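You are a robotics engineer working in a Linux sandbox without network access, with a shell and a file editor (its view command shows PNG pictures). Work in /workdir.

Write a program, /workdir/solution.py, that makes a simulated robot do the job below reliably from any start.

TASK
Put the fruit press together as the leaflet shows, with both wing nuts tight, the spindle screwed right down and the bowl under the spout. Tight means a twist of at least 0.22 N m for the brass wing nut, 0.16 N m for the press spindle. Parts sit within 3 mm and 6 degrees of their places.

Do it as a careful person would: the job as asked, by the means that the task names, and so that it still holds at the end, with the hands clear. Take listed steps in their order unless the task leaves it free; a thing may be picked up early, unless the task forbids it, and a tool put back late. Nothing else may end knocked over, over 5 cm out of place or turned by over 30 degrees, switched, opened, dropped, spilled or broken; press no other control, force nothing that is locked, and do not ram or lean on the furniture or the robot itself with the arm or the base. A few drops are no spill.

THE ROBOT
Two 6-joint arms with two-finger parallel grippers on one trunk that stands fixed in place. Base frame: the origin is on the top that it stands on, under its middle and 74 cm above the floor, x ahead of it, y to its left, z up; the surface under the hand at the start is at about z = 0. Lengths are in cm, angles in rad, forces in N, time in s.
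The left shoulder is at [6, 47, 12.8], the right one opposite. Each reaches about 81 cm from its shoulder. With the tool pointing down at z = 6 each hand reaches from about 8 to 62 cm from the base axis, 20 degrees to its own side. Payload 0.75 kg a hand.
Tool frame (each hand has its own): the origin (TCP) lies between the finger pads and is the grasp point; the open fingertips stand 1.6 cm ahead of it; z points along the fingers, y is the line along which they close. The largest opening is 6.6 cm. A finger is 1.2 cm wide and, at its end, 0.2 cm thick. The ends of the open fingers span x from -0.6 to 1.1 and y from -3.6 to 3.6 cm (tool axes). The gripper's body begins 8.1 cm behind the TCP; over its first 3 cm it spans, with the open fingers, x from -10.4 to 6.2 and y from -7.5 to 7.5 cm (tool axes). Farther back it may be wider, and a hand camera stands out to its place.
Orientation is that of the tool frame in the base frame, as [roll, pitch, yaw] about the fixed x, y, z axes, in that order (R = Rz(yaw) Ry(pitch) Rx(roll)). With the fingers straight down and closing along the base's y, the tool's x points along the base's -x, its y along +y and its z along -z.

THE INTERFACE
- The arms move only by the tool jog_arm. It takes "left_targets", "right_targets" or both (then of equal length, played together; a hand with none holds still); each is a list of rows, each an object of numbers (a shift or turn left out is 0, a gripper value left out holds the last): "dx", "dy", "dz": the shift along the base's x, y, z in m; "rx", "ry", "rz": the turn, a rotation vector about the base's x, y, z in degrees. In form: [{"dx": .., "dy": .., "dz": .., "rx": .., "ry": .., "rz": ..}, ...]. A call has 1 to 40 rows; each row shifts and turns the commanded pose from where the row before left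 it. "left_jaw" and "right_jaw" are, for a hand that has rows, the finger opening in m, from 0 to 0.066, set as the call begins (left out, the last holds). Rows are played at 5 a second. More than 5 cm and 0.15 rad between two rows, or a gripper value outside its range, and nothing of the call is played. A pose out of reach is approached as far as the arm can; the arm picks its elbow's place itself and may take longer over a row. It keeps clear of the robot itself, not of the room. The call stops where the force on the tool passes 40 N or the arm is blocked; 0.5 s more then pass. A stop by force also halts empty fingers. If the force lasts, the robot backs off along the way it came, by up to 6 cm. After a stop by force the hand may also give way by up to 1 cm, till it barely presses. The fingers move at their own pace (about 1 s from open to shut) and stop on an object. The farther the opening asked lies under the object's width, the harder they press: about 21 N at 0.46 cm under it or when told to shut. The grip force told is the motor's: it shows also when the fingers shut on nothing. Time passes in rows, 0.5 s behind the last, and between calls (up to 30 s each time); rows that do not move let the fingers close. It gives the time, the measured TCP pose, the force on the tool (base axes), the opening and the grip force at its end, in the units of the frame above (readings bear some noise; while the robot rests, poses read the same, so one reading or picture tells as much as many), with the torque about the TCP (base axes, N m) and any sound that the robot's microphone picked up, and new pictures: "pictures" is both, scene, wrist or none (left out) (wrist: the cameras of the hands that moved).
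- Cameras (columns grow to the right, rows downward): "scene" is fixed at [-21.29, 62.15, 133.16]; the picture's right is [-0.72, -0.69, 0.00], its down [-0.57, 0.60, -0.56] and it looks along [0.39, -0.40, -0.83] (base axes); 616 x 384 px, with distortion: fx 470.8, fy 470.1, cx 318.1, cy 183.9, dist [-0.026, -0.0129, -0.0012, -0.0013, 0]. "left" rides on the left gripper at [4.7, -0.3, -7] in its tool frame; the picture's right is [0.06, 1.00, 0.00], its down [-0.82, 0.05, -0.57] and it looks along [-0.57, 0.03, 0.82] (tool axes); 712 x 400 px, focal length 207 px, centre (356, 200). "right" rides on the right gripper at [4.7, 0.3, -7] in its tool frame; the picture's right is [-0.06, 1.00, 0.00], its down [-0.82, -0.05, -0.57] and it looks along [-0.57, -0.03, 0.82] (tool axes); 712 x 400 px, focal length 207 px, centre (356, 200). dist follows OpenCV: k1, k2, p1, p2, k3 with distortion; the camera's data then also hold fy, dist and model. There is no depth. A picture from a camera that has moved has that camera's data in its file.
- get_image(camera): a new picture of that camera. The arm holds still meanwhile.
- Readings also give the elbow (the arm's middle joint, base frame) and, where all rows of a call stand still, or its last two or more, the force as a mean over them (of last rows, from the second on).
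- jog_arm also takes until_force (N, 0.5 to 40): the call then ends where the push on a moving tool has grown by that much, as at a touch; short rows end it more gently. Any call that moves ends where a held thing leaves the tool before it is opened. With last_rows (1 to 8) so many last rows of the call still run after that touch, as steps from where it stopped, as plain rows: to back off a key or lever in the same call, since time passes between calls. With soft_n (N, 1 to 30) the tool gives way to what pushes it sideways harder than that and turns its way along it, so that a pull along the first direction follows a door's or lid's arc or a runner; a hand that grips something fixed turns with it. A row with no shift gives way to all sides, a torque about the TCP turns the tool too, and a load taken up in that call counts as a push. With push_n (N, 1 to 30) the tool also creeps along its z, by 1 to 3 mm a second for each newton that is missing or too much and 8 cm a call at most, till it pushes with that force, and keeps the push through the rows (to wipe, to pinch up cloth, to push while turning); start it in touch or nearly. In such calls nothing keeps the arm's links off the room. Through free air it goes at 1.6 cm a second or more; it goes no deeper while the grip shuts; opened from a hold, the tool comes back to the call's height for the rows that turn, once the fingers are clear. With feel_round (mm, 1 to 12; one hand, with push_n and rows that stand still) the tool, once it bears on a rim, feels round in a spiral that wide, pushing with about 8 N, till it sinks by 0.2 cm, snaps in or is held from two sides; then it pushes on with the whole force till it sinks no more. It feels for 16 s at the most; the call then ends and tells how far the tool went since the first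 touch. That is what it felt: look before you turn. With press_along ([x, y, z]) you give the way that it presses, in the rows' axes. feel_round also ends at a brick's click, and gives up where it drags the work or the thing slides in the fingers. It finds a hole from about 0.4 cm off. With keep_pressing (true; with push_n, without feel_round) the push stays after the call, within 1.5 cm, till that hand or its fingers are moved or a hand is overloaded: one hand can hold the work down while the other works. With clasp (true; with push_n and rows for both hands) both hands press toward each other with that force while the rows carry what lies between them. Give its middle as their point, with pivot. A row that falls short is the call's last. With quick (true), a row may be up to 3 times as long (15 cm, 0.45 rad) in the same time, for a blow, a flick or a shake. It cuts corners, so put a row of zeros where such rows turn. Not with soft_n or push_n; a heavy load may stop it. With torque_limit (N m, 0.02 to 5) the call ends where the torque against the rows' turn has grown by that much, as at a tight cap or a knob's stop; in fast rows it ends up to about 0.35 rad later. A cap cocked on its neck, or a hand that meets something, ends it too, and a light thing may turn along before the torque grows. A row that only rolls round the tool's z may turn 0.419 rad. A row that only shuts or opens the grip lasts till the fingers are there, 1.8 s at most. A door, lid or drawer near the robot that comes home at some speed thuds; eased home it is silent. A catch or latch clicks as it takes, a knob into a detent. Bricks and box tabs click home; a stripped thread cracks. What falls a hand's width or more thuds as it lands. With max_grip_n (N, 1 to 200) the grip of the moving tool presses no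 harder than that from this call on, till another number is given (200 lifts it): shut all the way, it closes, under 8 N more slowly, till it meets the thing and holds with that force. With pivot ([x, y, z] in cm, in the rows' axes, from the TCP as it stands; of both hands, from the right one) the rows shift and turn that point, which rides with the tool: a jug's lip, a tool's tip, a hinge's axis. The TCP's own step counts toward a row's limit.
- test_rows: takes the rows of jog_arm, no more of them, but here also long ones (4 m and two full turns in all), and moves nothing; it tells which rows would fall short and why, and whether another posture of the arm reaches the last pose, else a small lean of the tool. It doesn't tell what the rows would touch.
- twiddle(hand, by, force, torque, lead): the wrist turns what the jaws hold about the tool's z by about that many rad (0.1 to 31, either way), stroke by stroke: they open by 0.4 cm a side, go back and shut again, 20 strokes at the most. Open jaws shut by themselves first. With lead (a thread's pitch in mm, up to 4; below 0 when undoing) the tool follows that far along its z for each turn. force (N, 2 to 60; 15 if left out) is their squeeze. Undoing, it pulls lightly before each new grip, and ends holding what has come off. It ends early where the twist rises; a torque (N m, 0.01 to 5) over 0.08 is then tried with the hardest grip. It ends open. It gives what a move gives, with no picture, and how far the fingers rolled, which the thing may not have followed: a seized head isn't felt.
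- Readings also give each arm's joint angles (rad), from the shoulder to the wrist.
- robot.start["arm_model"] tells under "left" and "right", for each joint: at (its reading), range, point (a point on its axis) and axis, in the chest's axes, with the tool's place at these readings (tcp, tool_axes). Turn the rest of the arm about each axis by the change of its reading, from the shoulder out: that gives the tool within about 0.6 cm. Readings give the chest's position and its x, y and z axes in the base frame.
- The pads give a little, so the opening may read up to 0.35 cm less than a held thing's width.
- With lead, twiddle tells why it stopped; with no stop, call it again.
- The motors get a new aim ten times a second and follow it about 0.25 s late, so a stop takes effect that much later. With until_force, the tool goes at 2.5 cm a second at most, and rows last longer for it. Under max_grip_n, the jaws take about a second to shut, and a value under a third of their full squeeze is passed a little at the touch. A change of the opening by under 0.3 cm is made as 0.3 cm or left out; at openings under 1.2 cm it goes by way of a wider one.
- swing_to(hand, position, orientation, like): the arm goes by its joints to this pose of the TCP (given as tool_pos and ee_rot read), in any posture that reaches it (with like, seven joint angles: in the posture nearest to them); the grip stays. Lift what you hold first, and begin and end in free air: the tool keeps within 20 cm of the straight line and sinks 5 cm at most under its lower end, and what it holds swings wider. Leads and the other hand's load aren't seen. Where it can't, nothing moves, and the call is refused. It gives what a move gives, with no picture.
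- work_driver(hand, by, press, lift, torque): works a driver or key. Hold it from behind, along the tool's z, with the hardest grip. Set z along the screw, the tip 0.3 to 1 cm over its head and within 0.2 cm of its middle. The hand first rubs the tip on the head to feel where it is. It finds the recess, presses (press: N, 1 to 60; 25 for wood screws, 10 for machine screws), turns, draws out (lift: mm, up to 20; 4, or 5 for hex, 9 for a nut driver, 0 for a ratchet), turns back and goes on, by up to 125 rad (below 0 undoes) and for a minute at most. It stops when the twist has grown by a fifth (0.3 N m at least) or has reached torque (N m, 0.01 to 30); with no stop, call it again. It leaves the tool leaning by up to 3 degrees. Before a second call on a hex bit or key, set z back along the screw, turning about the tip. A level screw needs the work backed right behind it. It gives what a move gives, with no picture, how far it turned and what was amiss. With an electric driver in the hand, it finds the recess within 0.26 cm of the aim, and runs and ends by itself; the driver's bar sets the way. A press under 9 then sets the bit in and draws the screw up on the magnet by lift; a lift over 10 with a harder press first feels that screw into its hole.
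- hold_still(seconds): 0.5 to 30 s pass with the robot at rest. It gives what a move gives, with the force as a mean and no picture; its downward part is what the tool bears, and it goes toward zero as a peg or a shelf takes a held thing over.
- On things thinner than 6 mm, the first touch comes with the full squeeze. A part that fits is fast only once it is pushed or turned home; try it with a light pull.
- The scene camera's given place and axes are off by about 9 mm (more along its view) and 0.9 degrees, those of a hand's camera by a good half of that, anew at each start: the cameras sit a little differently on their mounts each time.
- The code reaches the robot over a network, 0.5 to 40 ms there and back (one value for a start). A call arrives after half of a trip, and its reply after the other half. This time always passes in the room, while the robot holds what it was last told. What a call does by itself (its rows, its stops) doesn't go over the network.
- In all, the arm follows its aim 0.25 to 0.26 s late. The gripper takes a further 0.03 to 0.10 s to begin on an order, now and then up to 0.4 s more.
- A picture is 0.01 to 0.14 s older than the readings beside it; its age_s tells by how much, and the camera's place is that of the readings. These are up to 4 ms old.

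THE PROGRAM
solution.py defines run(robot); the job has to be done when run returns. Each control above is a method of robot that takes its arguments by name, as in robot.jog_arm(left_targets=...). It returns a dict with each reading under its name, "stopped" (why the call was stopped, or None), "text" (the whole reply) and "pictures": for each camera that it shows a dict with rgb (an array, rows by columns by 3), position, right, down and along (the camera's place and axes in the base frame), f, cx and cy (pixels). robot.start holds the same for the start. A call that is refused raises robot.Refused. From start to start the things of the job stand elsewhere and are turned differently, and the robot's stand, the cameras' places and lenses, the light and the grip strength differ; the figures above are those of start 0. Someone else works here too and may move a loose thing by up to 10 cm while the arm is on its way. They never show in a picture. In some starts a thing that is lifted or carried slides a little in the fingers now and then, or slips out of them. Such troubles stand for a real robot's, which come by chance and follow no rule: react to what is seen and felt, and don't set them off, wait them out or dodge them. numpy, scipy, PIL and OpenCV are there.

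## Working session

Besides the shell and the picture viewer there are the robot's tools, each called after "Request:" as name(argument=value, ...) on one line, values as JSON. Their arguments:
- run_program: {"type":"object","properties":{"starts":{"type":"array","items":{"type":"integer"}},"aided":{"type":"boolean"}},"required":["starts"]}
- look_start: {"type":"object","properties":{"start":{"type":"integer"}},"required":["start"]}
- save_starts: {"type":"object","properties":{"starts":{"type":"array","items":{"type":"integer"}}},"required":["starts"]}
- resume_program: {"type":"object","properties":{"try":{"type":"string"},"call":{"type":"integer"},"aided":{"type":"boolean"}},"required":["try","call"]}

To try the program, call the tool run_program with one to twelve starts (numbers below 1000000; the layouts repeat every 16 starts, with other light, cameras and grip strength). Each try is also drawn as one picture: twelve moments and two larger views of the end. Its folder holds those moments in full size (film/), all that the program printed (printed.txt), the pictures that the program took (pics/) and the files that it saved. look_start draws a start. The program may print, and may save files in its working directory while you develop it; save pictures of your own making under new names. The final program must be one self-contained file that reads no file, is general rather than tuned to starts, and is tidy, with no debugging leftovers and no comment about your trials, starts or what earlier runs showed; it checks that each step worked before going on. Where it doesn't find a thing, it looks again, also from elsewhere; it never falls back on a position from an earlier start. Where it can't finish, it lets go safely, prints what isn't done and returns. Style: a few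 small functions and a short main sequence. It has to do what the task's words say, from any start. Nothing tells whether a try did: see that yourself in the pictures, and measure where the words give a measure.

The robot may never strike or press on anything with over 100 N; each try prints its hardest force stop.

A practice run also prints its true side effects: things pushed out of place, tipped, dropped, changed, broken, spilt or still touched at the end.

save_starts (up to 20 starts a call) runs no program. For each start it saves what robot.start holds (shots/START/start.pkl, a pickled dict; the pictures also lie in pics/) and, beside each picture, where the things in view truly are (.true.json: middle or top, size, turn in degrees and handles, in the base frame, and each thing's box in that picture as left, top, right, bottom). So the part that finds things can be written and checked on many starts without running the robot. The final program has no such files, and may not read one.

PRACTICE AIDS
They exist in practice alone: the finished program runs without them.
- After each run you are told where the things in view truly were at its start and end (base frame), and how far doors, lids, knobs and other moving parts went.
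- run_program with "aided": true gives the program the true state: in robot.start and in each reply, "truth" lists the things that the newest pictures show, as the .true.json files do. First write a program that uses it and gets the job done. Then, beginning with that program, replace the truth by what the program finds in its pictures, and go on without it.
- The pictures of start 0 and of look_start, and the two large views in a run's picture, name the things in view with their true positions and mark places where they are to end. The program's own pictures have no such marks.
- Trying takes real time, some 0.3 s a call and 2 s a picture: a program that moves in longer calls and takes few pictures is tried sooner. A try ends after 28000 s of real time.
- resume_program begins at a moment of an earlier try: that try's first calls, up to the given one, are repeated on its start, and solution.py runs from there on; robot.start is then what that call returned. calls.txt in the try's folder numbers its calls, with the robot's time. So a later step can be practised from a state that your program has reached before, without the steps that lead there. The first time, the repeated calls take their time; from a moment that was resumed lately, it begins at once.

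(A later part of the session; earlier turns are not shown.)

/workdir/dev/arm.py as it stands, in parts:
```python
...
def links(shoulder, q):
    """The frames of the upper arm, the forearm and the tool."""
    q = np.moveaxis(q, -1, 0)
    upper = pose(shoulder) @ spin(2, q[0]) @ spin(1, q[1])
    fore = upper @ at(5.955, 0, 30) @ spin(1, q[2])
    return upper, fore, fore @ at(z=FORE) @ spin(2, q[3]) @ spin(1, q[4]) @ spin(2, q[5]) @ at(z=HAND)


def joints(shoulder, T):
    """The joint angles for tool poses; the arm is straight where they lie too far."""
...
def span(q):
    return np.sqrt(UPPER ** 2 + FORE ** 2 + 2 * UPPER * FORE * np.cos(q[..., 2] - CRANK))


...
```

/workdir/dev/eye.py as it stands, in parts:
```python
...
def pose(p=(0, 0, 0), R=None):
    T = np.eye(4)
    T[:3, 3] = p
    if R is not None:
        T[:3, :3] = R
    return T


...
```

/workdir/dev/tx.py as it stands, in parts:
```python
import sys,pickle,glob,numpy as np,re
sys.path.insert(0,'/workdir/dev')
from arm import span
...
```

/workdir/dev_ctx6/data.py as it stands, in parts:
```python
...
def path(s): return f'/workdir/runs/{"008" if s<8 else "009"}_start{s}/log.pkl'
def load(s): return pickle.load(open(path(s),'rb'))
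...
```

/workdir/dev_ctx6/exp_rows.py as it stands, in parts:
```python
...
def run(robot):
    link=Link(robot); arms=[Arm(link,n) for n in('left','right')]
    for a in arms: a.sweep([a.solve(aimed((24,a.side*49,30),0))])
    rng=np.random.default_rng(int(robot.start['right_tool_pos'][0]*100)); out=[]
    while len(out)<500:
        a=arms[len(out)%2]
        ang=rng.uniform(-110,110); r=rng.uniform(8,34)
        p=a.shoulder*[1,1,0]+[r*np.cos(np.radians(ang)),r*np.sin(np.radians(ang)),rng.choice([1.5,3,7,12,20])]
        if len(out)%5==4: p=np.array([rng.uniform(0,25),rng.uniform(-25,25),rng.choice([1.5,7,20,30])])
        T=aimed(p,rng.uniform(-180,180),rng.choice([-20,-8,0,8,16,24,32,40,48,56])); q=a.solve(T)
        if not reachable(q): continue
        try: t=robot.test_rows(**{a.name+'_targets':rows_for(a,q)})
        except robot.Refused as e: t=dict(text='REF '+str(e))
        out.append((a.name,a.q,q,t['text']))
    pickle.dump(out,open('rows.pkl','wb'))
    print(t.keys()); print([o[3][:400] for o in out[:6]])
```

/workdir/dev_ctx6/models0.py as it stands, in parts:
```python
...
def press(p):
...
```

```bash
cd /workdir; python - <<'EOF'
import sys,pickle,numpy as np,re
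sys.path.insert(0,'/workdir/dev')
from job import *
base,log=pickle.load(open('runs/037_start12/log.pkl','rb'))
n,b=pickle.load(open('runs/037_start12/spindle_in0.pkl','rb')); a=b.arms[1]; print(np.degrees(a.cal[:6]),a.cal[12:])
for i,(c,kw,r) in enumerate(log,base+1):
    if 1150<=i<=1167:
        T=pose(r['right_tool_pos'],Rotation.from_euler('xyz',r['right_ee_rot']).as_matrix()); q=joints(a.shoulder,T)
        print(i,len(kw['right_targets']),np.delete(r['right_joint angles'],2),q,round(span(q),1),[l[:150] for l in r['text'].split('\n') if 'out of' in l])
EOF
```

```text
[-0.19  0.05  0.3  -0.98  1.19 -0.21] [ 0.14 -0.19  0.17 -0.    0.  ]
1150 3 [ 0.93  0.56  0.73  0.02  1.39 -0.81] [ 0.93  0.56  0.73  0.02  1.39 -0.8 ] 58.4 []
1151 3 [ 0.93  0.57  0.73  0.02  1.41 -0.81] [ 0.93  0.57  0.73  0.02  1.4  -0.8 ] 58.4 []
1152 2 [ 0.93  0.57  0.73  0.02  1.41 -0.8 ] [ 0.93  0.57  0.73  0.02  1.4  -0.8 ] 58.5 []
1153 32 [0.91 0.68 0.54 0.09 1.55 2.82] [0.91 0.69 0.54 0.09 1.55 2.82] 59.7 []
1154 6 [0.91 0.69 0.5  0.07 1.59 2.53] [0.91 0.69 0.49 0.07 1.59 2.54] 59.9 []
1155 6 [0.9  0.76 0.28 0.08 1.73 2.54] [0.9  0.76 0.27 0.08 1.74 2.54] 60.5 []
1156 2 [0.9  0.75 0.3  0.08 1.75 2.54] [0.9  0.78 0.23 0.08 1.79 2.55] 60.6 []
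1157 30 [ 0.95  0.42  0.94 -0.04  1.25 -0.86] [ 0.95  0.42  0.94 -0.04  1.25 -0.86] 56.5 []
1158 1 [ 0.95  0.42  0.94 -0.04  1.25 -0.86] [ 0.95  0.42  0.94 -0.04  1.25 -0.86] 56.5 []
1159 7 [ 0.92  0.52  0.74  0.03  1.43 -1.02] [ 0.92  0.52  0.74  0.03  1.43 -1.02] 58.4 []
1160 3 [ 0.93  0.53  0.73  0.02  1.43 -1.02] [ 0.93  0.53  0.73  0.02  1.43 -1.02] 58.5 []
1161 3 [ 0.93  0.53  0.73  0.02  1.43 -1.02] [ 0.93  0.53  0.73  0.02  1.43 -1.02] 58.5 []
1162 3 [ 0.93  0.56  0.72  0.01  1.43 -1.01] [ 0.93  0.56  0.72  0.01  1.43 -1.01] 58.5 []
1163 3 [ 0.93  0.56  0.74  0.01  1.39 -1.02] [ 0.93  0.56  0.74  0.02  1.39 -1.02] 58.3 []
1164 2 [ 0.93  0.56  0.75  0.02  1.39 -1.02] [ 0.93  0.56  0.75  0.02  1.39 -1.02] 58.3 []
1165 33 [ 0.96  0.81  0.27 -0.09  1.75  0.74] [ 0.97  0.84  0.2  -0.09  1.79  0.74] 60.6 ['right hand out of reach, approached as far as the arm can: row 15 (row 15: the arm is stretched; short by 0.2 cm and 0.07 rad)']
1166 6 [ 0.95  0.82  0.24 -0.05  1.76  0.44] [ 0.95  0.82  0.24 -0.05  1.76  0.44] 60.6 []
1167 6 [ 0.95  0.81  0.21 -0.06  1.81  0.44] [ 0.95  0.82  0.2  -0.06  1.81  0.44] 60.6 ['right hand out of reach, approached as far as the arm can: row 4 (row 4: the arm is stretched; short by 0.7 cm and 0.0 rad)']
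```

```bash
cd /workdir; cat > dev/d1.py <<'EOF'
import sys,pickle,glob,numpy as np
sys.path.insert(0,'/workdir/dev')
from job import *
def feats(q):
    _,fore,tool=links(np.zeros(3),q); 
    up=np.sin(q[:,1]+CRANK); fo=np.sin(q[:,1]+q[:,2]); out=np.c_[np.cos(q[:,0]),np.sin(q[:,0]),0*q[:,0]]
    return np.c_[np.ones(len(q)),up,fo,(tool[:,:3,2]*out).sum(1),(tool[:,:3,0]*out).sum(1)]
for d in sorted(glob.glob('/workdir/runs/037*'))+sorted(glob.glob('/workdir/runs/031*')):
    base,log=pickle.load(open(d+'/log.pkl','rb')); n,b=pickle.load(open(d+'/surveyed.pkl','rb'))
    a=b.arms[0]; h='left'; aim=None; Q=[];Dr=[]
    import json
    p0=None
    for i,(c,kw,r) in enumerate(log,1):
        if h+'_targets' not in kw: continue
        if r['stopped'] or 'out of reach' in r['text']: break
        T=pose(r[h+'_tool_pos'],Rotation.from_euler('xyz',r[h+'_ee_rot']).as_matrix())
        if i<=n: continue
        if aim is None: aim=a.aim.copy()
        for w in kw[h+'_targets']:
            aim[:3,3]+=[100*w.get(k,0) for k in('dx','dy','dz')]
            aim[:3,:3]=Rotation.from_rotvec(np.radians([w.get(k,0) for k in('rx','ry','rz')])).as_matrix()@aim[:3,:3]
        q=joints(a.shoulder,T)
        if span(q)<58.5: Q.append(q); Dr.append(np.degrees(joints(a.shoulder,aim)-q))
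    Q=np.array(Q);Dr=np.array(Dr); F=feats(Q); tot=Dr[:,1]+Dr[:,2]+Dr[:,4]
    c=np.linalg.lstsq(F,np.c_[Dr[:,[1,2,4]],tot],rcond=None)[0]
    print(d[-11:],len(Q),'mean',Dr.mean(0),'sd',Dr.std(0),'pitchsum %.2f %.2f'%(tot.mean(),tot.std()),c[:,3],'res %.2f'%(tot-F@c[:,3]).std())
print(c.T)
EOF
python dev/d1.py
```

```text
037_start11 349 mean [-0.05 -0.58  0.32  0.1  -1.18 -0.38] sd [0.25 0.8  0.58 0.35 0.32 0.47] pitchsum -1.43 0.91 [ 3.16 -1.4  -4.02  0.17  0.38] res 0.74
037_start12 309 mean [ 0.03 -0.42  0.09 -0.02 -1.11 -0.34] sd [0.26 0.94 0.56 0.36 0.33 0.5 ] pitchsum -1.44 0.90 [ 3.95 -0.82 -5.4  -0.13 -0.35] res 0.75
037_start13 544 mean [-0.07 -0.33  0.02 -0.03 -1.23 -0.24] sd [0.35 0.78 0.56 0.24 0.34 0.43] pitchsum -1.53 0.83 [ 2.71 -0.81 -3.93 -1.   -0.04] res 0.73
037_start14 410 mean [ 0.16 -0.79 -0.17  0.1  -0.53  0.31] sd [0.31 0.84 0.71 0.25 0.42 0.35] pitchsum -1.48 0.87 [ 2.74 -0.85 -3.8  -1.13 -0.16] res 0.81
037_start15 346 mean [-0.04 -0.34 -0.17  0.03 -0.81 -0.4 ] sd [0.31 0.75 0.63 0.22 0.39 0.37] pitchsum -1.31 0.84 [ 1.91 -0.87 -3.02 -1.35 -0.43] res 0.77
031_start10 352 mean [ 0.07 -0.15  0.07 -0.3  -1.34  0.06] sd [0.34 1.07 0.63 1.13 0.44 1.31] pitchsum -1.42 1.00 [ 2.33 -1.18 -3.24 -0.28  0.09] res 0.78
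/031_start6 536 mean [ 0.12 -0.67  0.2   0.03 -0.98  0.21] sd [0.3  0.82 0.76 0.32 0.41 0.46] pitchsum -1.46 0.79 [ 2.36 -1.03 -3.32 -0.74  0.14] res 0.68
/031_start7 546 mean [ 0.07 -0.55 -0.27 -0.1  -0.65  0.22] sd [0.28 0.75 0.45 0.23 0.31 0.34] pitchsum -1.46 0.77 [ 2.36 -1.09 -3.41 -1.61 -0.2 ] res 0.66
/031_start8 210 mean [-0.34  0.55 -0.28  0.53 -1.21 -0.79] sd [0.44 0.91 0.97 0.53 0.89 0.62] pitchsum -0.94 0.90 [-0.59 -0.8  -0.67  1.75 -0.57] res 0.84
/031_start9 2 mean [-0.53  1.01  0.96 -0.57 -2.3   1.  ] sd [0.03 0.01 0.03 0.   0.02 0.02] pitchsum -0.33 0.01 [  1.9   -3.99  -1.67   3.   -11.05] res 0.00
[[  3.29  -5.62  -1.58   4.01 -14.76]
 [ -8.56  17.61   7.1  -13.16  48.45]
 [  7.16 -15.98  -7.2   12.15 -44.75]
 [  1.9   -3.99  -1.67   3.   -11.05]]
```

```bash
cd /workdir; awk -F'[][]' '$2>=36 && $2<=97' runs/037_start14/notes.txt | grep -E "hover|lower|measure|PLAN" | cut -c1-140; python - <<'EOF'
import pickle,numpy as np
base,log=pickle.load(open('/workdir/runs/037_start14/log.pkl','rb')); last=None
for i,(c,kw,r) in enumerate(log,1):
    for t in r.get('truth') or []:
        if 'grid' in t['name']:
            c=np.round(t['centre'],1).tolist()
            if c!=last and i>40: print(i,c,t['yaw'],end='; ')
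            last=c
EOF
echo; grep -E "KEPT" runs/037_start14/notes.txt | tr '\n' ' '
```

```text
[38] hover [-1.4  1.  -2.8 -0.   0.6  0. ] T [-0.1  0.1  8.7] y-90 t1 f7.8
[39] lower -0.15 [ 0.7 -0.3 -0.   0.1 -0.2 -0.4] [0.3 1.8 6. ] T [0.1 0.  7.2] y-90 t0 f6.4
[42] measure grid 0.68 [ 0.11 -0.04  6.39] 89.74 0.17 T [0.1 0.  7.2] y-90 t0 f6.4
[42] PLAN plate 4.52 left 3.14 tilt 24 [0. 0. 8.] up1.0 True
[62] hover [ 1.9  1.1 -2.4  0.4 -0.5 -0.1] T [ 0.2  0.1 11.7] y-16 t1 f9.6
[66] hover [ 0.2 -0.1 -1.1  0.4 -0.2 -0.3] T [ 0.   0.  10.1] y-16 t1 f8.1
[67] lower -0.15 [ 0.4 -0.9  0.1  0.  -0.1 -0.3] [0.5 0.3 3.2] T [ 0.  -0.1  9.9] y-16 t0 f8.0
[73] hover [-0.6  0.6  0.   0.2  0.5  0.4] T [ 0.   0.  10.2] y-15 t1 f8.3
[74] lower -0.15 [ 0.2  0.1  0.2 -0.2 -0.2  0. ] [ 0.9 -0.9  5.4] T [0.1 0.  9.9] y-16 t0 f8.0
[77] measure plate 0.69 [ 0.07 -0.    7.98] 14.62 0.78 T [0.1 0.  9.9] y-16 t0 f8.0
[77] PLAN block 10.22 right 4.6 tilt 32 [15.  0.  0.] up1.0 False
[92] hover [-0.4  0.  -0.1  0.1 -0.7  0.5] T [-26.2 -10.3   1.6] y-1 t1 f0.3
[93] lower -0.1 [-1.4  0.7  3.2  0.5 -0.1  0.1] [-0.5  1.7  1.1] T [-26.3 -10.3   1.4] y-1 t1 f0.1
[96] PLAN block 4.06 left 4.6 tilt 0 [ 0.   0.  11.8] up1.0 True
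67 [41.1, 9.9, 7.2] -90.0; 68 [41.2, 9.9, 7.2] -90.0; 74 [41.3, 9.8, 7.2] -90.0; 
[18] KEPT surveyed [42] KEPT grid0 [77] KEPT plate0 [132] KEPT block0 [157] KEPT stave0 [185] KEPT stave1 [215] KEPT stave2 [241] KEPT stave3 [267] KEPT stave4 [294] KEPT stave5 [322] KEPT stave6 [348] KEPT stave7 [400] KEPT hoop0 [457] KEPT beam0 [672] KEPT nut_in0 [897] KEPT nut0t [956] KEPT nut_in1 [1099] KEPT nut1t [1136] KEPT spindle_in0 [1290] KEPT spindle0t [1349] KEPT bowl0 
```

```bash
cd /workdir; cat > dev/fin.py <<'EOF'
"""last true offsets (mm, deg) of the loose parts on the press: fin.py RUN..."""
import sys,pickle,glob,numpy as np,re
for run in sys.argv[1:]:
  for d in sorted(glob.glob(f'/workdir/runs/{run}_*')):
    base,log=pickle.load(open(d+'/log.pkl','rb')); n,b=None,None
    sys.path.insert(0,'/workdir/dev'); import job
    p=pickle.load(open(d+'/surveyed.pkl','rb'))[1].press.T[:2,3]; c0=np.array([31+5*round((p[0]-31)/5),5*round(p[1]/5)])
    out={}
    for c,kw,r in log:
        for t in r.get('truth') or []:
            for k,z,x,per in (('grid',7,0,90),('plate',9,0,0),('block',12.5,0,90),('bowl',2.8,-12.78,0)):
                o=(np.array(t['centre'][:2])-c0-[x,0])*10
                if k in t['name'] and t['centre'][2]>z and np.hypot(*o)<8 and t['centre'][2]<z+.95:
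                    out.setdefault(k,[]).append('%.0f,%.0f'%tuple(o)+(' %d°'%((t['yaw']+45)%90-45) if per else ''))
    print(d[-11:],' | '.join(f'{k} {v[min(2,len(v)-1)]} > {v[-1]}' for k,v in out.items()))
EOF
python dev/fin.py 025 031 034 037
```

```text
/025_start0 grid 1,0 0° > 1,0 0° | plate 0,-1 > 0,-1 | block -1,0 0° > -1,0 0°
/025_start1 grid 0,0 0° > 0,2 0° | plate 1,1 > 0,2 | block 0,-1 0° > 0,0 0°
/025_start2 grid 1,0 0° > 0,-1 0° | plate 0,0 > 0,0 | block 0,0 0° > 0,0 0° | bowl 1,4 > 1,0
/025_start3 grid 0,0 0° > 1,2 1° | plate -2,1 > -1,0 | block -2,0 0° > 0,-1 0° | bowl 2,1 > 1,0
/025_start4 grid -1,0 0° > 0,0 0° | plate -1,0 > -1,0 | block 1,0 0° > 0,0 0° | bowl 2,1 > 2,1
/025_start5 grid 0,1 0° > 0,2 0° | plate 0,0 > 0,0 | block 1,-1 0° > 1,0 0°
031_start10 grid 0,1 0° > 0,1 0° | plate 1,0 > 1,0 | block 1,0 0° > 0,0 0°
/031_start6 grid -3,3 0° > 1,0 1° | plate 0,-1 > 0,-1 | block 1,-2 -1° > 1,-1 0° | bowl 1,1 > 1,-1
/031_start7 grid -1,2 0° > -1,2 1° | plate 1,-1 > 0,0 | block -1,1 0° > 1,0 0° | bowl 2,0 > 2,0
/031_start8 grid 0,0 0° > 0,1 0° | plate 0,1 > 0,1 | block -2,-1 0° > 0,1 0° | bowl -0,0 > -0,2
/031_start9 grid 0,0 0° > 1,1 0° | plate 0,1 > 0,1 | block 0,1 0° > 1,0 0° | bowl 2,1 > 1,0
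034_start11 grid 1,-2 0° > 0,0 0° | plate 1,-1 > 1,0 | block 0,0 0° > 0,0 0°
034_start12 grid 0,2 0° > -1,1 0° | plate 0,0 > 0,0 | block 1,-1 0° > 0,1 0°
034_start13 grid 2,0 0° > 1,-1 -1° | plate 0,0 > 0,0 | block -1,-1 0° > 1,1 0°
037_start11 grid 0,0 -1° > 0,-1 -1° | plate -1,-1 > -1,0 | block 2,2 0° > -1,0 0°
037_start12 grid 0,0 0° > 0,1 0° | plate 1,0 > 1,0 | block -2,0 0° > 0,1 0°
037_start13 grid 1,-1 0° > 0,-1 0° | plate 0,0 > 0,0 | block 0,0 0° > 0,0 0°
037_start14 grid 1,0 0° > 3,-2 0° | plate 1,0 > 1,0 | block 0,-1 0° > 0,-1 0° | bowl 2,-1 > 1,-1
037_start15 grid -2,-1 0° > 0,-1 1° | plate 0,0 > 0,0 | block 0,0 -1° > 0,0 0°
```

```bash
cd /workdir; ls; ls dev; wc -l dev/eye.py dev/parts.py dev/arm.py dev/sight.py dev/plan.py dev/hands.py dev/job.py; cat solution.py
```

```text
dev
dev_ctx6
pics
runs
shots
solution.py
solution_explore1.py
start0
v
vz.py
__pycache__
a1.py
a2.py
a3.py
a4.py
all0.pkl
all1.pkl
all10.pkl
all11.pkl
all12.pkl
all13.pkl
all14.pkl
all15.pkl
all2.pkl
all3.pkl
all4.pkl
all5.pkl
all6.pkl
all7.pkl
all8.pkl
all9.pkl
arm.py
ba.py
c1.py
c2.py
c3.py
cal0.pkl
cal1.pkl
cal10.pkl
cal11.pkl
cal12.pkl
cal13.pkl
cal14.pkl
cal15.pkl
cal2.pkl
cal3.pkl
cal4.pkl
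cal5.pkl
cal6.pkl
cal7.pkl
cal8.pkl
cal9.pkl
d1.py
data.py
dbg.py
dims.py
drops.py
e1.py
e2.py
exp.py
exp_full.py
exp_rows.py
eye.py
f0.py
f1.py
f2.pkl
f2.py
f3.py
fin.py
h1.py
hands.py
j1.py
j2.py
job.py
k1.py
k2.py
lab.py
lg.py
m1.pkl
m1.py
m2.pkl
m2.py
m3.pkl
m3.py
models0.py
o1
o2
old.py
parts.py
plan.py
r1.py
rec.py
rep.py
s1.py
sh.py
sight.py
t1.py
t10.py
t11.py
t2.py
t3.py
t4.py
t5.py
t6.py
t7.py
t8.py
t9.py
tints.pkl
tx.py
vw.py
w0.pkl
w1.pkl
w10.pkl
w11.pkl
w12.pkl
w13.pkl
w14.pkl
w15.pkl
w2.pkl
w3.pkl
w4.pkl
w5.pkl
w6.pkl
w7.pkl
w8.pkl
w9.pkl
  316 dev/eye.py
  103 dev/parts.py
  241 dev/arm.py
  208 dev/sight.py
  228 dev/plan.py
  332 dev/hands.py
  223 dev/job.py
 1651 total
import sys; sys.path.insert(0,'/workdir/dev')
from exp import run
```

```bash
cd /workdir/dev; cat eye.py parts.py
```

```text
import copy
import cv2
import numpy as np
from scipy.spatial.transform import Rotation

# ---------------------------------------------------------------- poses (4 x 4, cm)


def pose(p=(0, 0, 0), R=None):
    T = np.eye(4)
    T[:3, 3] = p
    if R is not None:
        T[:3, :3] = R
    return T


def turn(axis, deg):
    return pose(R=Rotation.from_euler(axis, deg, degrees=True).as_matrix())


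def at(x=0.0, y=0.0, z=0.0, yaw=0.0):
    return pose((x, y, z)) @ turn('z', yaw)


def inv(T):
    return pose(-T[:3, :3].T @ T[:3, 3], T[:3, :3].T)


def put(T, pts):
    return np.asarray(pts, float) @ T[:3, :3].T + T[:3, 3]


def nudge(d):
    """The pose of a small step: three shifts and a rotation vector."""
    return pose(d[:3], Rotation.from_rotvec(d[3:]).as_matrix())


def step_of(T):
    return np.r_[T[:3, 3], Rotation.from_matrix(T[:3, :3]).as_rotvec()]


def unit(v):
    return v / (np.linalg.norm(v, axis=-1, keepdims=True) + 1e-12)


def yaw_of(T):
    return np.degrees(np.arctan2(T[1, 0], T[0, 0]))


# ---------------------------------------------------------------- shapes: convex solids and their edges

ANY, RED, WOOD, BROWN, BLACK, STEEL, BRASS, CLAY, GREEN = range(9)


def ngon(r, n, z, phase=0.0):
    a = np.radians(phase) + np.arange(n) * 2 * np.pi / n
    return np.c_[r * np.cos(a), r * np.sin(a), np.full(n, float(z))]


def solid(low, high, stuff, T=None, smooth=False, hollow=False, body=True, rims=(1, 1), seams=True):
    """The frustum between two polygons. A hollow one is the wall of a hole."""
    low, high = (put(np.eye(4) if T is None else T, p) for p in (low, high))
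    n, nxt = len(low), np.roll(np.arange(len(low)), -1)
    side = unit(np.cross(low[nxt] + high[nxt] - low - high, high + high[nxt] - low - low[nxt]))
    up = unit(np.cross(high, high[nxt]).sum(0))
    down = -unit(np.cross(low, low[nxt]).sum(0))
    planes = np.r_[np.c_[side, (side * low).sum(1)], [[*up, up @ high[0]], [*down, down @ low[0]]]]
    side = -side if hollow else side
    groups = [(rims[0], low, low[nxt], side, np.tile(down, (n, 1)), 1),
              (rims[1], high, high[nxt], side, np.tile(up, (n, 1)), 1),
              (seams, low[nxt], high[nxt], side, side[nxt], not smooth)]
    edges = [np.c_[a, b, f, g, np.full(n, sharp), np.full(n, stuff)] for on, a, b, f, g, sharp in groups if on]
    return [dict(edges=np.vstack(edges + [np.zeros((0, 14))]), stuff=stuff, corners=np.r_[low, high],
                 planes=planes if body and not hollow else None)]


def box(sx, sy, z0, z1, stuff, T=None, **kw):
    c = np.array([[1, -1], [1, 1], [-1, 1], [-1, -1]]) * [sx / 2, sy / 2]
    return solid(np.c_[c, [z0] * 4], np.c_[c, [z1] * 4], stuff, T, **kw)


def rod(r0, r1, z0, z1, stuff, T=None, n=24, **kw):
    return solid(ngon(r0, n, z0), ngon(r1, n, z1), stuff, T, smooth=True, **kw)


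def ring(r_in, r_out, z0, z1, stuff, n=24, phase=0.0, T=None, smooth=True, rims=(1, 1)):
    i0, i1, o0, o1 = (ngon(r, n, z, phase) for r in (r_in, r_out) for z in (z0, z1))
    parts = solid(o0, o1, stuff, T, smooth, body=False, rims=rims)
    parts += solid(i0, i1, stuff, T, hollow=True, seams=False, rims=rims)
    for k in range(n):
        low, high = ([i[k - 1], o[k - 1], o[k], i[k]] for i, o in ((i0, o0), (i1, o1)))
        parts += solid(low, high, stuff, T, rims=(0, 0), seams=False)
    return parts


class Shape:
    def __init__(self, parts):
        self.edges = np.vstack([p['edges'] for p in parts])
        self.corners = np.vstack([p['corners'] for p in parts])
        self.solids = [p for p in parts if p['planes'] is not None]
        self.planes = np.tile([0.0, 0, 0, 1], (len(self.solids), max(len(p['planes']) for p in self.solids), 1))
        for row, p in zip(self.planes, self.solids):
            row[:len(p['planes'])] = p['planes']
        self.stuff = np.array([p['stuff'] for p in self.solids])
        self.centres = np.array([(p['corners'].min(0) + p['corners'].max(0)) / 2 for p in self.solids])
        self.radii = np.array([np.linalg.norm(p['corners'] - c, axis=1).max()
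                               for p, c in zip(self.solids, self.centres)])

    def cast(self, eye, rays):
        """Distance and stuff of the first solid along each unit ray."""
        far, stuff = np.full(len(rays), 1e3), np.zeros(len(rays), int)
        to = self.centres - eye
        along = rays @ to.T
        i, k = np.nonzero(((to * to).sum(1) - along ** 2 < self.radii ** 2) & (along > -self.radii))
        slope = np.einsum('pkj,pj->pk', self.planes[k, :, :3], rays[i])
        t = (self.planes[:, :, 3] - self.planes[:, :, :3] @ eye)[k] / np.where(abs(slope) < 1e-9, 1e-9, slope)
        enter = np.where(slope < -1e-9, t, 0).max(1, initial=0)
        hit = enter < np.where(slope < -1e-9, 1e3, t).min(1, initial=1e3)
        order = np.argsort(-enter[hit])
        far[i[hit][order]], stuff[i[hit][order]] = enter[hit][order], self.stuff[k[hit][order]]
        return far, stuff


# ---------------------------------------------------------------- pictures

TINTS = [  # stuff, weight, mean and spread of the tint against the table's
    (RED, 1, (1.55, 0.1, -1.0), (0.3, 0.11, 0.6)),
    (WOOD, 1, (0.42, -0.3, -0.1), (0.06, 0.08, 0.35)),
    (WOOD, 0.4, (0.54, -0.5, -1.1), (0.08, 0.12, 0.5)),
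    (BROWN, 1, (0.7, -0.36, -0.8), (0.09, 0.14, 0.5)),
    (BROWN, 0.3, (0.52, -0.1, -0.4), (0.1, 0.1, 0.3)),
    (BLACK, 1, (0.16, 0.14, -1.7), (0.08, 0.1, 0.55)),
    (STEEL, 0.7, (0.17, 0.1, -0.2), (0.08, 0.12, 0.55)),
    (BRASS, 0.7, (0.44, -0.7, -0.7), (0.13, 0.25, 0.75)),
    (CLAY, 0.7, (0.65, -0.25, -0.2), (0.22, 0.2, 0.45)),
    (GREEN, 2, (0.0, 0.0, -0.1), (0.05, 0.06, 0.4))]
TINT_LOW, TINT_STEP = np.array([-0.4, -1.6, -3.0]), np.array([0.035, 0.035, 0.065])


def chance_table():
    tint = np.moveaxis(np.mgrid[:64, :64, :64], 0, -1) * TINT_STEP + TINT_LOW
    like = np.zeros((64, 64, 64, 9))
    for stuff, weight, mean, spread in TINTS:
        like[..., stuff] += weight / np.prod(spread) * (1 + (((tint - mean) / spread) ** 2).sum(-1) / 8) ** -5.5
    return (255 * (like / like.max(-1, keepdims=True)) ** 0.6).astype(np.uint8)


CHANCES = chance_table()


class View:
    """A picture with the pose T of its camera (right, down, along) in the base frame."""

    def __init__(self, picture):
        self.rgb = cv2.GaussianBlur(np.asarray(picture['rgb'], np.float32), (0, 0), 0.6)
        axes = Rotation.from_matrix(np.array([picture[k] for k in ('right', 'down', 'along')], float).T)
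        self.T = pose(picture['position'], axes.as_matrix())
        self.f = np.array([picture['f'], picture.get('fy', picture['f'])])
        self.c = np.array([picture['cx'], picture['cy']]) - 0.5
        self.dist = picture.get('dist', (0, 0))[:2]
        self.size = np.array(self.rgb.shape[1::-1])
        self.blind = np.zeros(self.rgb.shape[:2], np.uint8)
        self.stuff = None

    def tints(self):
        """Red and blue against green, and brightness, all as logarithms."""
        log = np.log(self.rgb + 8)
        return np.stack([log[..., 0] - log[..., 1], log[..., 2] - log[..., 1], log.mean(-1)], -1)

    def paint(self, green):
        """Give each pixel its chances (0 to 255) of being each stuff, by its tint against the table's."""
        cell = np.clip(np.rint((self.tints() - green - TINT_LOW) / TINT_STEP), 0, 63).astype(int)
        self.stuff = CHANCES[cell[..., 0], cell[..., 1], cell[..., 2]]

    def chance(self, uv, stuff=slice(None)):
        u, v = np.moveaxis(np.clip(np.rint(uv), 0, self.size - 1).astype(int), -1, 0)
        return self.stuff[v, u, stuff] / np.float32(255)

    def pixels(self, pts):
        """Where points of the base frame show; far outside if they lie behind the camera."""
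        p = put(inv(self.T), pts)
        xy = np.clip(p[..., :2] / np.maximum(p[..., 2:], 1e-3), -50, 50)
        r2 = np.minimum((xy * xy).sum(-1, keepdims=True), 1.5)
        return xy * (1 + self.dist[0] * r2 + self.dist[1] * r2 * r2) * self.f + self.c

    def rays(self, uv):
        xy = (uv - self.c) / self.f
        r2 = (xy * xy).sum(-1, keepdims=True)
        xy = xy / (1 + self.dist[0] * r2 + self.dist[1] * r2 * r2)
        return unit(np.concatenate([xy, np.ones_like(r2)], -1)) @ self.T[:3, :3].T

    def shows(self, uv, margin=3):
        inside = ((uv >= margin) & (uv <= self.size - 1 - margin)).all(-1)
        u, v = np.moveaxis(np.clip(np.rint(uv), 0, self.size - 1).astype(int), -1, 0)
        return inside & (self.blind[v, u] == 0)

    def without(self, bodies, above):
        """A copy that is blind to those solids of the bodies that stand higher than a level."""
        view = copy.copy(self)
        view.blind = self.blind.copy()
        for corners in (put(T, s['corners']) for shape, T in bodies for s in shape.solids):
            if corners[:, 2].max() > above and put(inv(self.T), corners)[:, 2].min() > 1:
                cv2.fillConvexPoly(view.blind, cv2.convexHull(np.rint(self.pixels(corners)).astype(np.int32)), 1)
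        return view

    def cast(self, bodies, rays):
        far, stuff = np.full(len(rays), 1e3), np.zeros(len(rays), int)
        for shape, T in bodies:
            d, s = shape.cast(put(inv(T), self.T[:3, 3]), rays @ T[:3, :3])
            stuff, far = np.where(d < far, s, stuff), np.minimum(d, far)
        return far, stuff


def sample(image, uv):
    maps = uv.reshape(len(uv), -1, 2).astype(np.float32)
    out = cv2.remap(image, maps[..., 0], maps[..., 1], cv2.INTER_LINEAR, borderMode=cv2.BORDER_REPLICATE)
    return out.reshape(uv.shape[:-1] + image.shape[2:])


def outline(view, shape, T, others=(), gap=4.0):
    """Points on the edges of a shape that the view should show, with the stuff on both their sides."""
    eye = put(inv(T), view.T[:3, 3])
    e = shape.edges
    a, b = e[:, 0:3], e[:, 3:6]
    front = [((eye - a) * e[:, k:k + 3]).sum(1) > 0 for k in (6, 9)]
    index = np.nonzero(np.where(e[:, 12] > 0, front[0] | front[1], front[0] ^ front[1]))[0]
    span = np.linalg.norm(np.cross(unit(a - eye), unit(b - eye))[index], axis=1) * view.f[0]
    count = np.where(span > 1.5, np.ceil(span / gap), 0).astype(int)
    share = (np.arange(count.sum()) - np.repeat(count.cumsum() - count, count) + 0.5) / np.repeat(count, count)
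    index = np.repeat(index, count)
    near, far = (np.linalg.norm(end - eye, axis=1)[index] for end in (a, b))
    share = share * near / (share * near + (1 - share) * far)
    local = a[index] + share[:, None] * (b - a)[index]
    pts = put(T, local)
    uv = view.pixels(pts)
    bodies = [(shape, T), *others]
    keep = np.nonzero(view.shows(uv))[0]
    to = pts[keep] - view.T[:3, 3]
    keep = keep[view.cast(bodies, unit(to))[0] > np.linalg.norm(to, axis=1) - 0.08]
    index, share, local, pts, uv = (x[keep] for x in (index, share, local, pts, uv))
    along = unit(view.pixels(pts + 0.01 * unit((b - a)[index]) @ T[:3, :3].T) - uv)
    normal = along[:, ::-1] * [1, -1]
    sides = view.cast(bodies, view.rays(np.r_[uv - 1.2 * normal, uv + 1.2 * normal]))[1].reshape(2, -1).T
    return dict(index=index, share=share, local=local, uv=uv, normal=normal, sides=sides,
                own=e[index, 13].astype(int))


def find_edges(view, line, reach):
    """For each outline point, the offsets along its normal and the merits of the three likeliest edges."""
    steps = np.arange(-reach - 3, reach + 4.0)
    uv = line['uv'][:, None] + steps[None, :, None] * line['normal'][:, None]
    along = line['normal'][:, None, ::-1] * [1, -1]
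    colour = sum(sample(view.rgb, uv + k * along) for k in (-1.2, 0, 1.2)) / 3
    slope = np.linalg.norm(colour[:, 2:] - colour[:, :-2], axis=2)[:, 1:-1]
    left, mid, right = slope[:, :-2], slope[:, 1:-1], slope[:, 2:]
    offset = steps[3:-3] + 0.5 * (left - right) / np.minimum(left + right - 2 * mid, -1e-6)
    contrast = (mid / (np.linalg.norm(colour[:, 3:-3], axis=2) + 60)) ** 2
    merit = contrast / (contrast + 0.1 ** 2) * (mid > left) * (mid >= right) * view.shows(uv[:, 3:-3])
    merit = merit * agreement(view, line, uv)
    best = np.argsort(-merit, axis=1)[:, :3]
    merit = np.take_along_axis(merit, best, 1)
    return np.where(merit > 0, np.take_along_axis(offset, best, 1), 0), merit


def match(offset, merit, moved, blur):
    """The weighted misfit of each outline point, which has moved along its normal since the search."""
    miss = offset - moved[:, None]
    like = merit * np.exp(-0.5 * (miss / blur) ** 2)
    total = like.sum(1)
    return (like * miss).sum(1) / (total + 1e-9), total / (total + 0.25)


def agreement(view, line, uv):
    """How well the colours on both sides of each candidate edge suit the stuff that should lie there."""
    chance = np.ones((len(uv), uv.shape[1] - 6))
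    for stuff, beside in zip(line['sides'].T, (uv[:, 1:-5], uv[:, 5:-1])):
        known = stuff[:, None] != ANY
        p = view.chance(beside, np.where(stuff == ANY, line['own'], stuff)[:, None])
        chance *= np.where(known, 0.2 + 0.8 * np.sqrt(p), 1 - 0.6 * p)
    return chance


def adjust(terms, x, sigma, reaches, centre=0.0):
    """Fit the numbers x to the pictures' edges, held to centre by their spread sigma.

    terms(x) lists (view, camera pose, shape, its pose, other bodies). Returns x, and for each term the count of
    outline points and of those that found an edge."""
    x, sigma = np.array(x, float), np.asarray(sigma, float)
    for reach in reaches:
        now = terms(x)
        nearby = [terms(x + 1e-3 * sigma * e) for e in np.eye(len(x))]
        found, tally = [], np.zeros((len(now), 2))
        for k, (view, camera, shape, T, others) in enumerate(now):
            view.T = camera
            line = outline(view, shape, T, others)
            if len(line['uv']) < 4:
                continue
            pts = put(T, line['local'])
            pull = np.stack([((view.pixels(pts + 1e-3 * e) - line['uv']) * line['normal']).sum(1)
                             for e in np.eye(3)], 1) / 1e-3 @ T[:3, :3]
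            steps = np.array([inv(T) @ camera @ inv(n[k][1]) @ n[k][3] for n in nearby])
            steps = np.c_[steps[:, :3, 3], (steps[:, [2, 0, 1], [1, 2, 0]] - steps[:, [1, 2, 0], [2, 0, 1]]) / 2]
            found.append((k, np.c_[pull, np.cross(line['local'], pull)] @ steps.T / 1e-3, *find_edges(view, line, reach)))
        step, blur = np.zeros(len(x)), max(0.8, reach / 3)
        for _ in range(6):
            H, g = np.eye(len(x)), (centre - x) / sigma - step
            for k, J, offset, merit in found:
                miss, weight = match(offset, merit, J @ step, blur)
                tally[k] = len(weight), weight.sum()
                weight = weight / blur ** 2 / (1 + len(weight) / 300)
                H, g = H + J.T @ (J * weight[:, None]), g + J.T @ (weight * miss)
            step += np.linalg.solve(H, g)
        x += step * sigma
    for view, camera, *_ in terms(x):
        view.T = camera
    return x, tally
from eye import *

# ---------------------------------------------------------------- the parts, each standing on its own origin

BOARD, FLOOR, POCKET_TOP, POCKET_RING = 1.32, 6.4, 7.76, 6.81
POST, SHOULDER, STUD_TOP, MAT = 11.81, 16.51, 19.24, -12.78
OCTAGON = 1 / np.cos(np.pi / 8)


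def press_solids():
    s = box(26.33, 27.76, 0, BOARD, BROWN, at(-3.255))
    s += rod(3.03, 3.03, 1.2, BOARD + 0.02, WOOD, at(MAT), n=32, rims=(0, 1))
    s += ring(8.69, 9.22, FLOOR, 7.4, RED, n=32, rims=(0, 1)) + rod(9.19, 9.22, 5.55, FLOOR, RED, n=32, rims=(1, 0))
    s += box(2.71, 2.18, 5.65, 5.9, RED, at(-10.245))
    for side in (-1, 1):
        for k in range(8):
            pocket = at(yaw=22.5 + 45 * k) @ at(POCKET_RING)
            s += box(0.38, 3.35, FLOOR, POCKET_TOP, RED, pocket @ at(side * 0.88))
            s += box(1.28, 0.38, FLOOR, POCKET_TOP, RED, pocket @ at(0, side * 2.42))
        post = at(0, side * POST)
        s += rod(0.8, 0.8, 3, SHOULDER, STEEL, post) + rod(0.36, 0.36, SHOULDER, STUD_TOP, STEEL, post, 16, rims=(0, 1))
        s += rod(1.35, 1.47, BOARD, 2, RED, post, rims=(1, 0)) + rod(1.47, 0.95, 2, 3, RED, post, rims=(0, 0))
        s += box(2, 2.5, 6.2, 6.44, RED, at(0, side * 10.15)) + box(2.71, 0.35, 5.9, 6.94, RED, at(-10.245, side * 1.01))
        for x in (-15.03, 8.52):
            s += rod(0.47, 0.47, 1.2, 1.54, STEEL, at(x, side * 12.49), 12, rims=(0, 1), seams=False)
    return s


def bore(r, z0, z1, stuff, T=None, n=12):
    return rod(r, r, z0, z1 + 0.01, stuff, T, n, hollow=True, rims=(0, 1), seams=False)


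def both(make):
    return make(np.eye(4)) + make(turn('z', 180))


WING = np.array([[0.86, 0.21], [2.23, 1.09], [2.23, 2.08], [1.41, 2.08], [0.86, 1.19]])
SLOTS = [at(x, y, 0.6) for x in (-6, -2, 2, 6) for y in (-3.3, 3.3)]
SOLIDS = dict(
    press=press_solids(),
    grid=box(10.6, 1.38, 0.69, 1.56, WOOD) + both(lambda T: box(6.97, 1.38, 0.69, 1.56, WOOD, T @ at(0, 3.41))
                                                  + box(1.16, 8.8, 0, 0.69, WOOD, T @ at(2.41))),
    plate=rod(5.8, 5.8, 0, 1.17, WOOD, n=40) + rod(1.57, 1.57, 1.17, 3.8, RED),
    block=box(4.47, 4.47, 0.04, 2.38, BROWN),
    stave=box(1.2, 4.4, 0.12, 7.88, WOOD),
    hoop=ring(6.7 * OCTAGON, 7.85 * OCTAGON, 1.4, 1.7, BLACK, 8, 22.5, smooth=False)
    + ring(7.5 * OCTAGON, 7.85 * OCTAGON, 0, 1.4, BLACK, 8, 22.5, smooth=False, rims=(1, 0)),
    beam=box(27, 3, 0, 1.35, RED) + rod(1.45, 1.45, 1.35, 2.2, BRASS) + bore(0.89, 1.35, 2.2, BRASS, n=24)
    + both(lambda T: bore(0.46, 0, 1.35, RED, T @ at(POST))),
    nut=rod(0.92, 0.92, 0, 1.17, BRASS, n=20) + bore(0.43, 0, 1.17, BRASS)
    + both(lambda T: solid(np.c_[WING, [-0.25] * 5], np.c_[WING, [0.25] * 5], BRASS, T @ turn('x', 90))),
    spindle=rod(0.7, 0.7, 0, 4.95, STEEL, n=16, rims=(1, 0)) + rod(1.1, 1.1, 4.95, 7, STEEL)
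    + rod(1.1, 0.9, 7, 7.2, STEEL, rims=(0, 1)) + rod(0.6, 0.6, -4.2, 4.2, BLACK, at(z=6.2) @ turn('y', 90), 16),
    bowl=rod(2.03, 2.63, 0, 0.87, CLAY, rims=(1, 0)) + rod(2.63, 2.77, 0.87, 1.98, CLAY, rims=(0, 0))
    + rod(2.77, 2.8, 1.98, 3.3, CLAY, rims=(0, 1)) + rod(2.51, 2.51, 3, 3.31, STEEL, rims=(0, 1), seams=False),
    rack=box(17, 13.25, 0, 2.2, WOOD),
    stand=box(6, 6, 0, 3, WOOD) + box(1.6, 1.6, 0, 3.01, WOOD, hollow=True, rims=(0, 1), seams=False))
SOLIDS['leaflet'] = sum((box(18 - k / 2, 43, 0, k + 1, STEEL, at(9 + k / 4)) for k in range(27)), [])
SOLIDS['page'] = box(0.05, 42, 0, 29.7, STEEL, turn('y', 27))
SOLIDS['mast'] = rod(5, 5, 0, 150, BLACK, n=12) + both(lambda T: rod(9, 9, 0, 16, BLACK, at(4) @ T @ at(0, 47), 12))
SOLIDS['sheet'] = box(18, 42, 0, 0.3, STEEL, at(9))
SOLIDS['staves'] = SOLIDS['rack'] + sum((box(1.2, 4.4, 1.6, 8, WOOD, T) for T in SLOTS), [])
SHAPES = {name: Shape(solids) for name, solids in SOLIDS.items()}
TABLE = (Shape(box(400, 400, -1, 0, GREEN)), np.eye(4))


def seats(period, x=0.0, y=0.0, z=0.0, yaw=0.0):
    return [at(x, y, z, yaw + turned) for turned in range(0, 360, period)]


PLACES = dict(  # in the order of the leaflet: for each part its like poses in the press's frame
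    grid=[seats(180, z=FLOOR, yaw=90)], plate=[seats(15, z=8)], block=[seats(90, z=11.8)],
    stave=[[at(yaw=22.5 + 45 * k) @ T for T in seats(180, POCKET_RING, z=FLOOR)] for k in range(8)],
    hoop=[seats(45, z=13, yaw=22.5)], beam=[seats(180, z=SHOULDER, yaw=90)],
    nut=[seats(15, y=side * POST, z=18.65) for side in (-1, 1)], spindle=[seats(15, z=18.3)],
    bowl=[seats(15, MAT, z=BOARD)])

FINGER_TIP = np.array([[0.85, 0.02, 1.54], [0.85, 0.06, 1.54], [-0.29, 0.06, 1.54], [-0.29, 0.02, 1.54]])
FINGER_ROOT = np.array([[1.84, 0.42, -3], [1.84, 1.83, -3], [-1.77, 1.88, -3], [-1.77, 0.42, -3]])


def fingers(width):
    sections = [[((s + [0, width / 2, 0]) * [1, side, 1])[::side] for s in (FINGER_ROOT, FINGER_TIP)] for side in (1, -1)]
    return Shape(sum((solid(root, tip, BLACK, rims=(0, 1)) for root, tip in sections), []))


class Thing:
    def __init__(self, kind, T):
        self.kind, self.shape, self.T = kind, SHAPES[kind], T
        self.origin, self.placed = T, False

    @property
    def body(self):
        return self.shape, self.T

    @property
    def middle(self):
        return put(self.T, (self.shape.corners.min(0) + self.shape.corners.max(0)) / 2)

    def covers(self, p):
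        """Whether a point lies over or under this thing's bulk."""
        hull = cv2.convexHull(put(self.T, self.shape.corners)[:, :2].astype(np.float32))
        return cv2.pointPolygonTest(hull, (float(p[0]), float(p[1])), True) > -0.4
```

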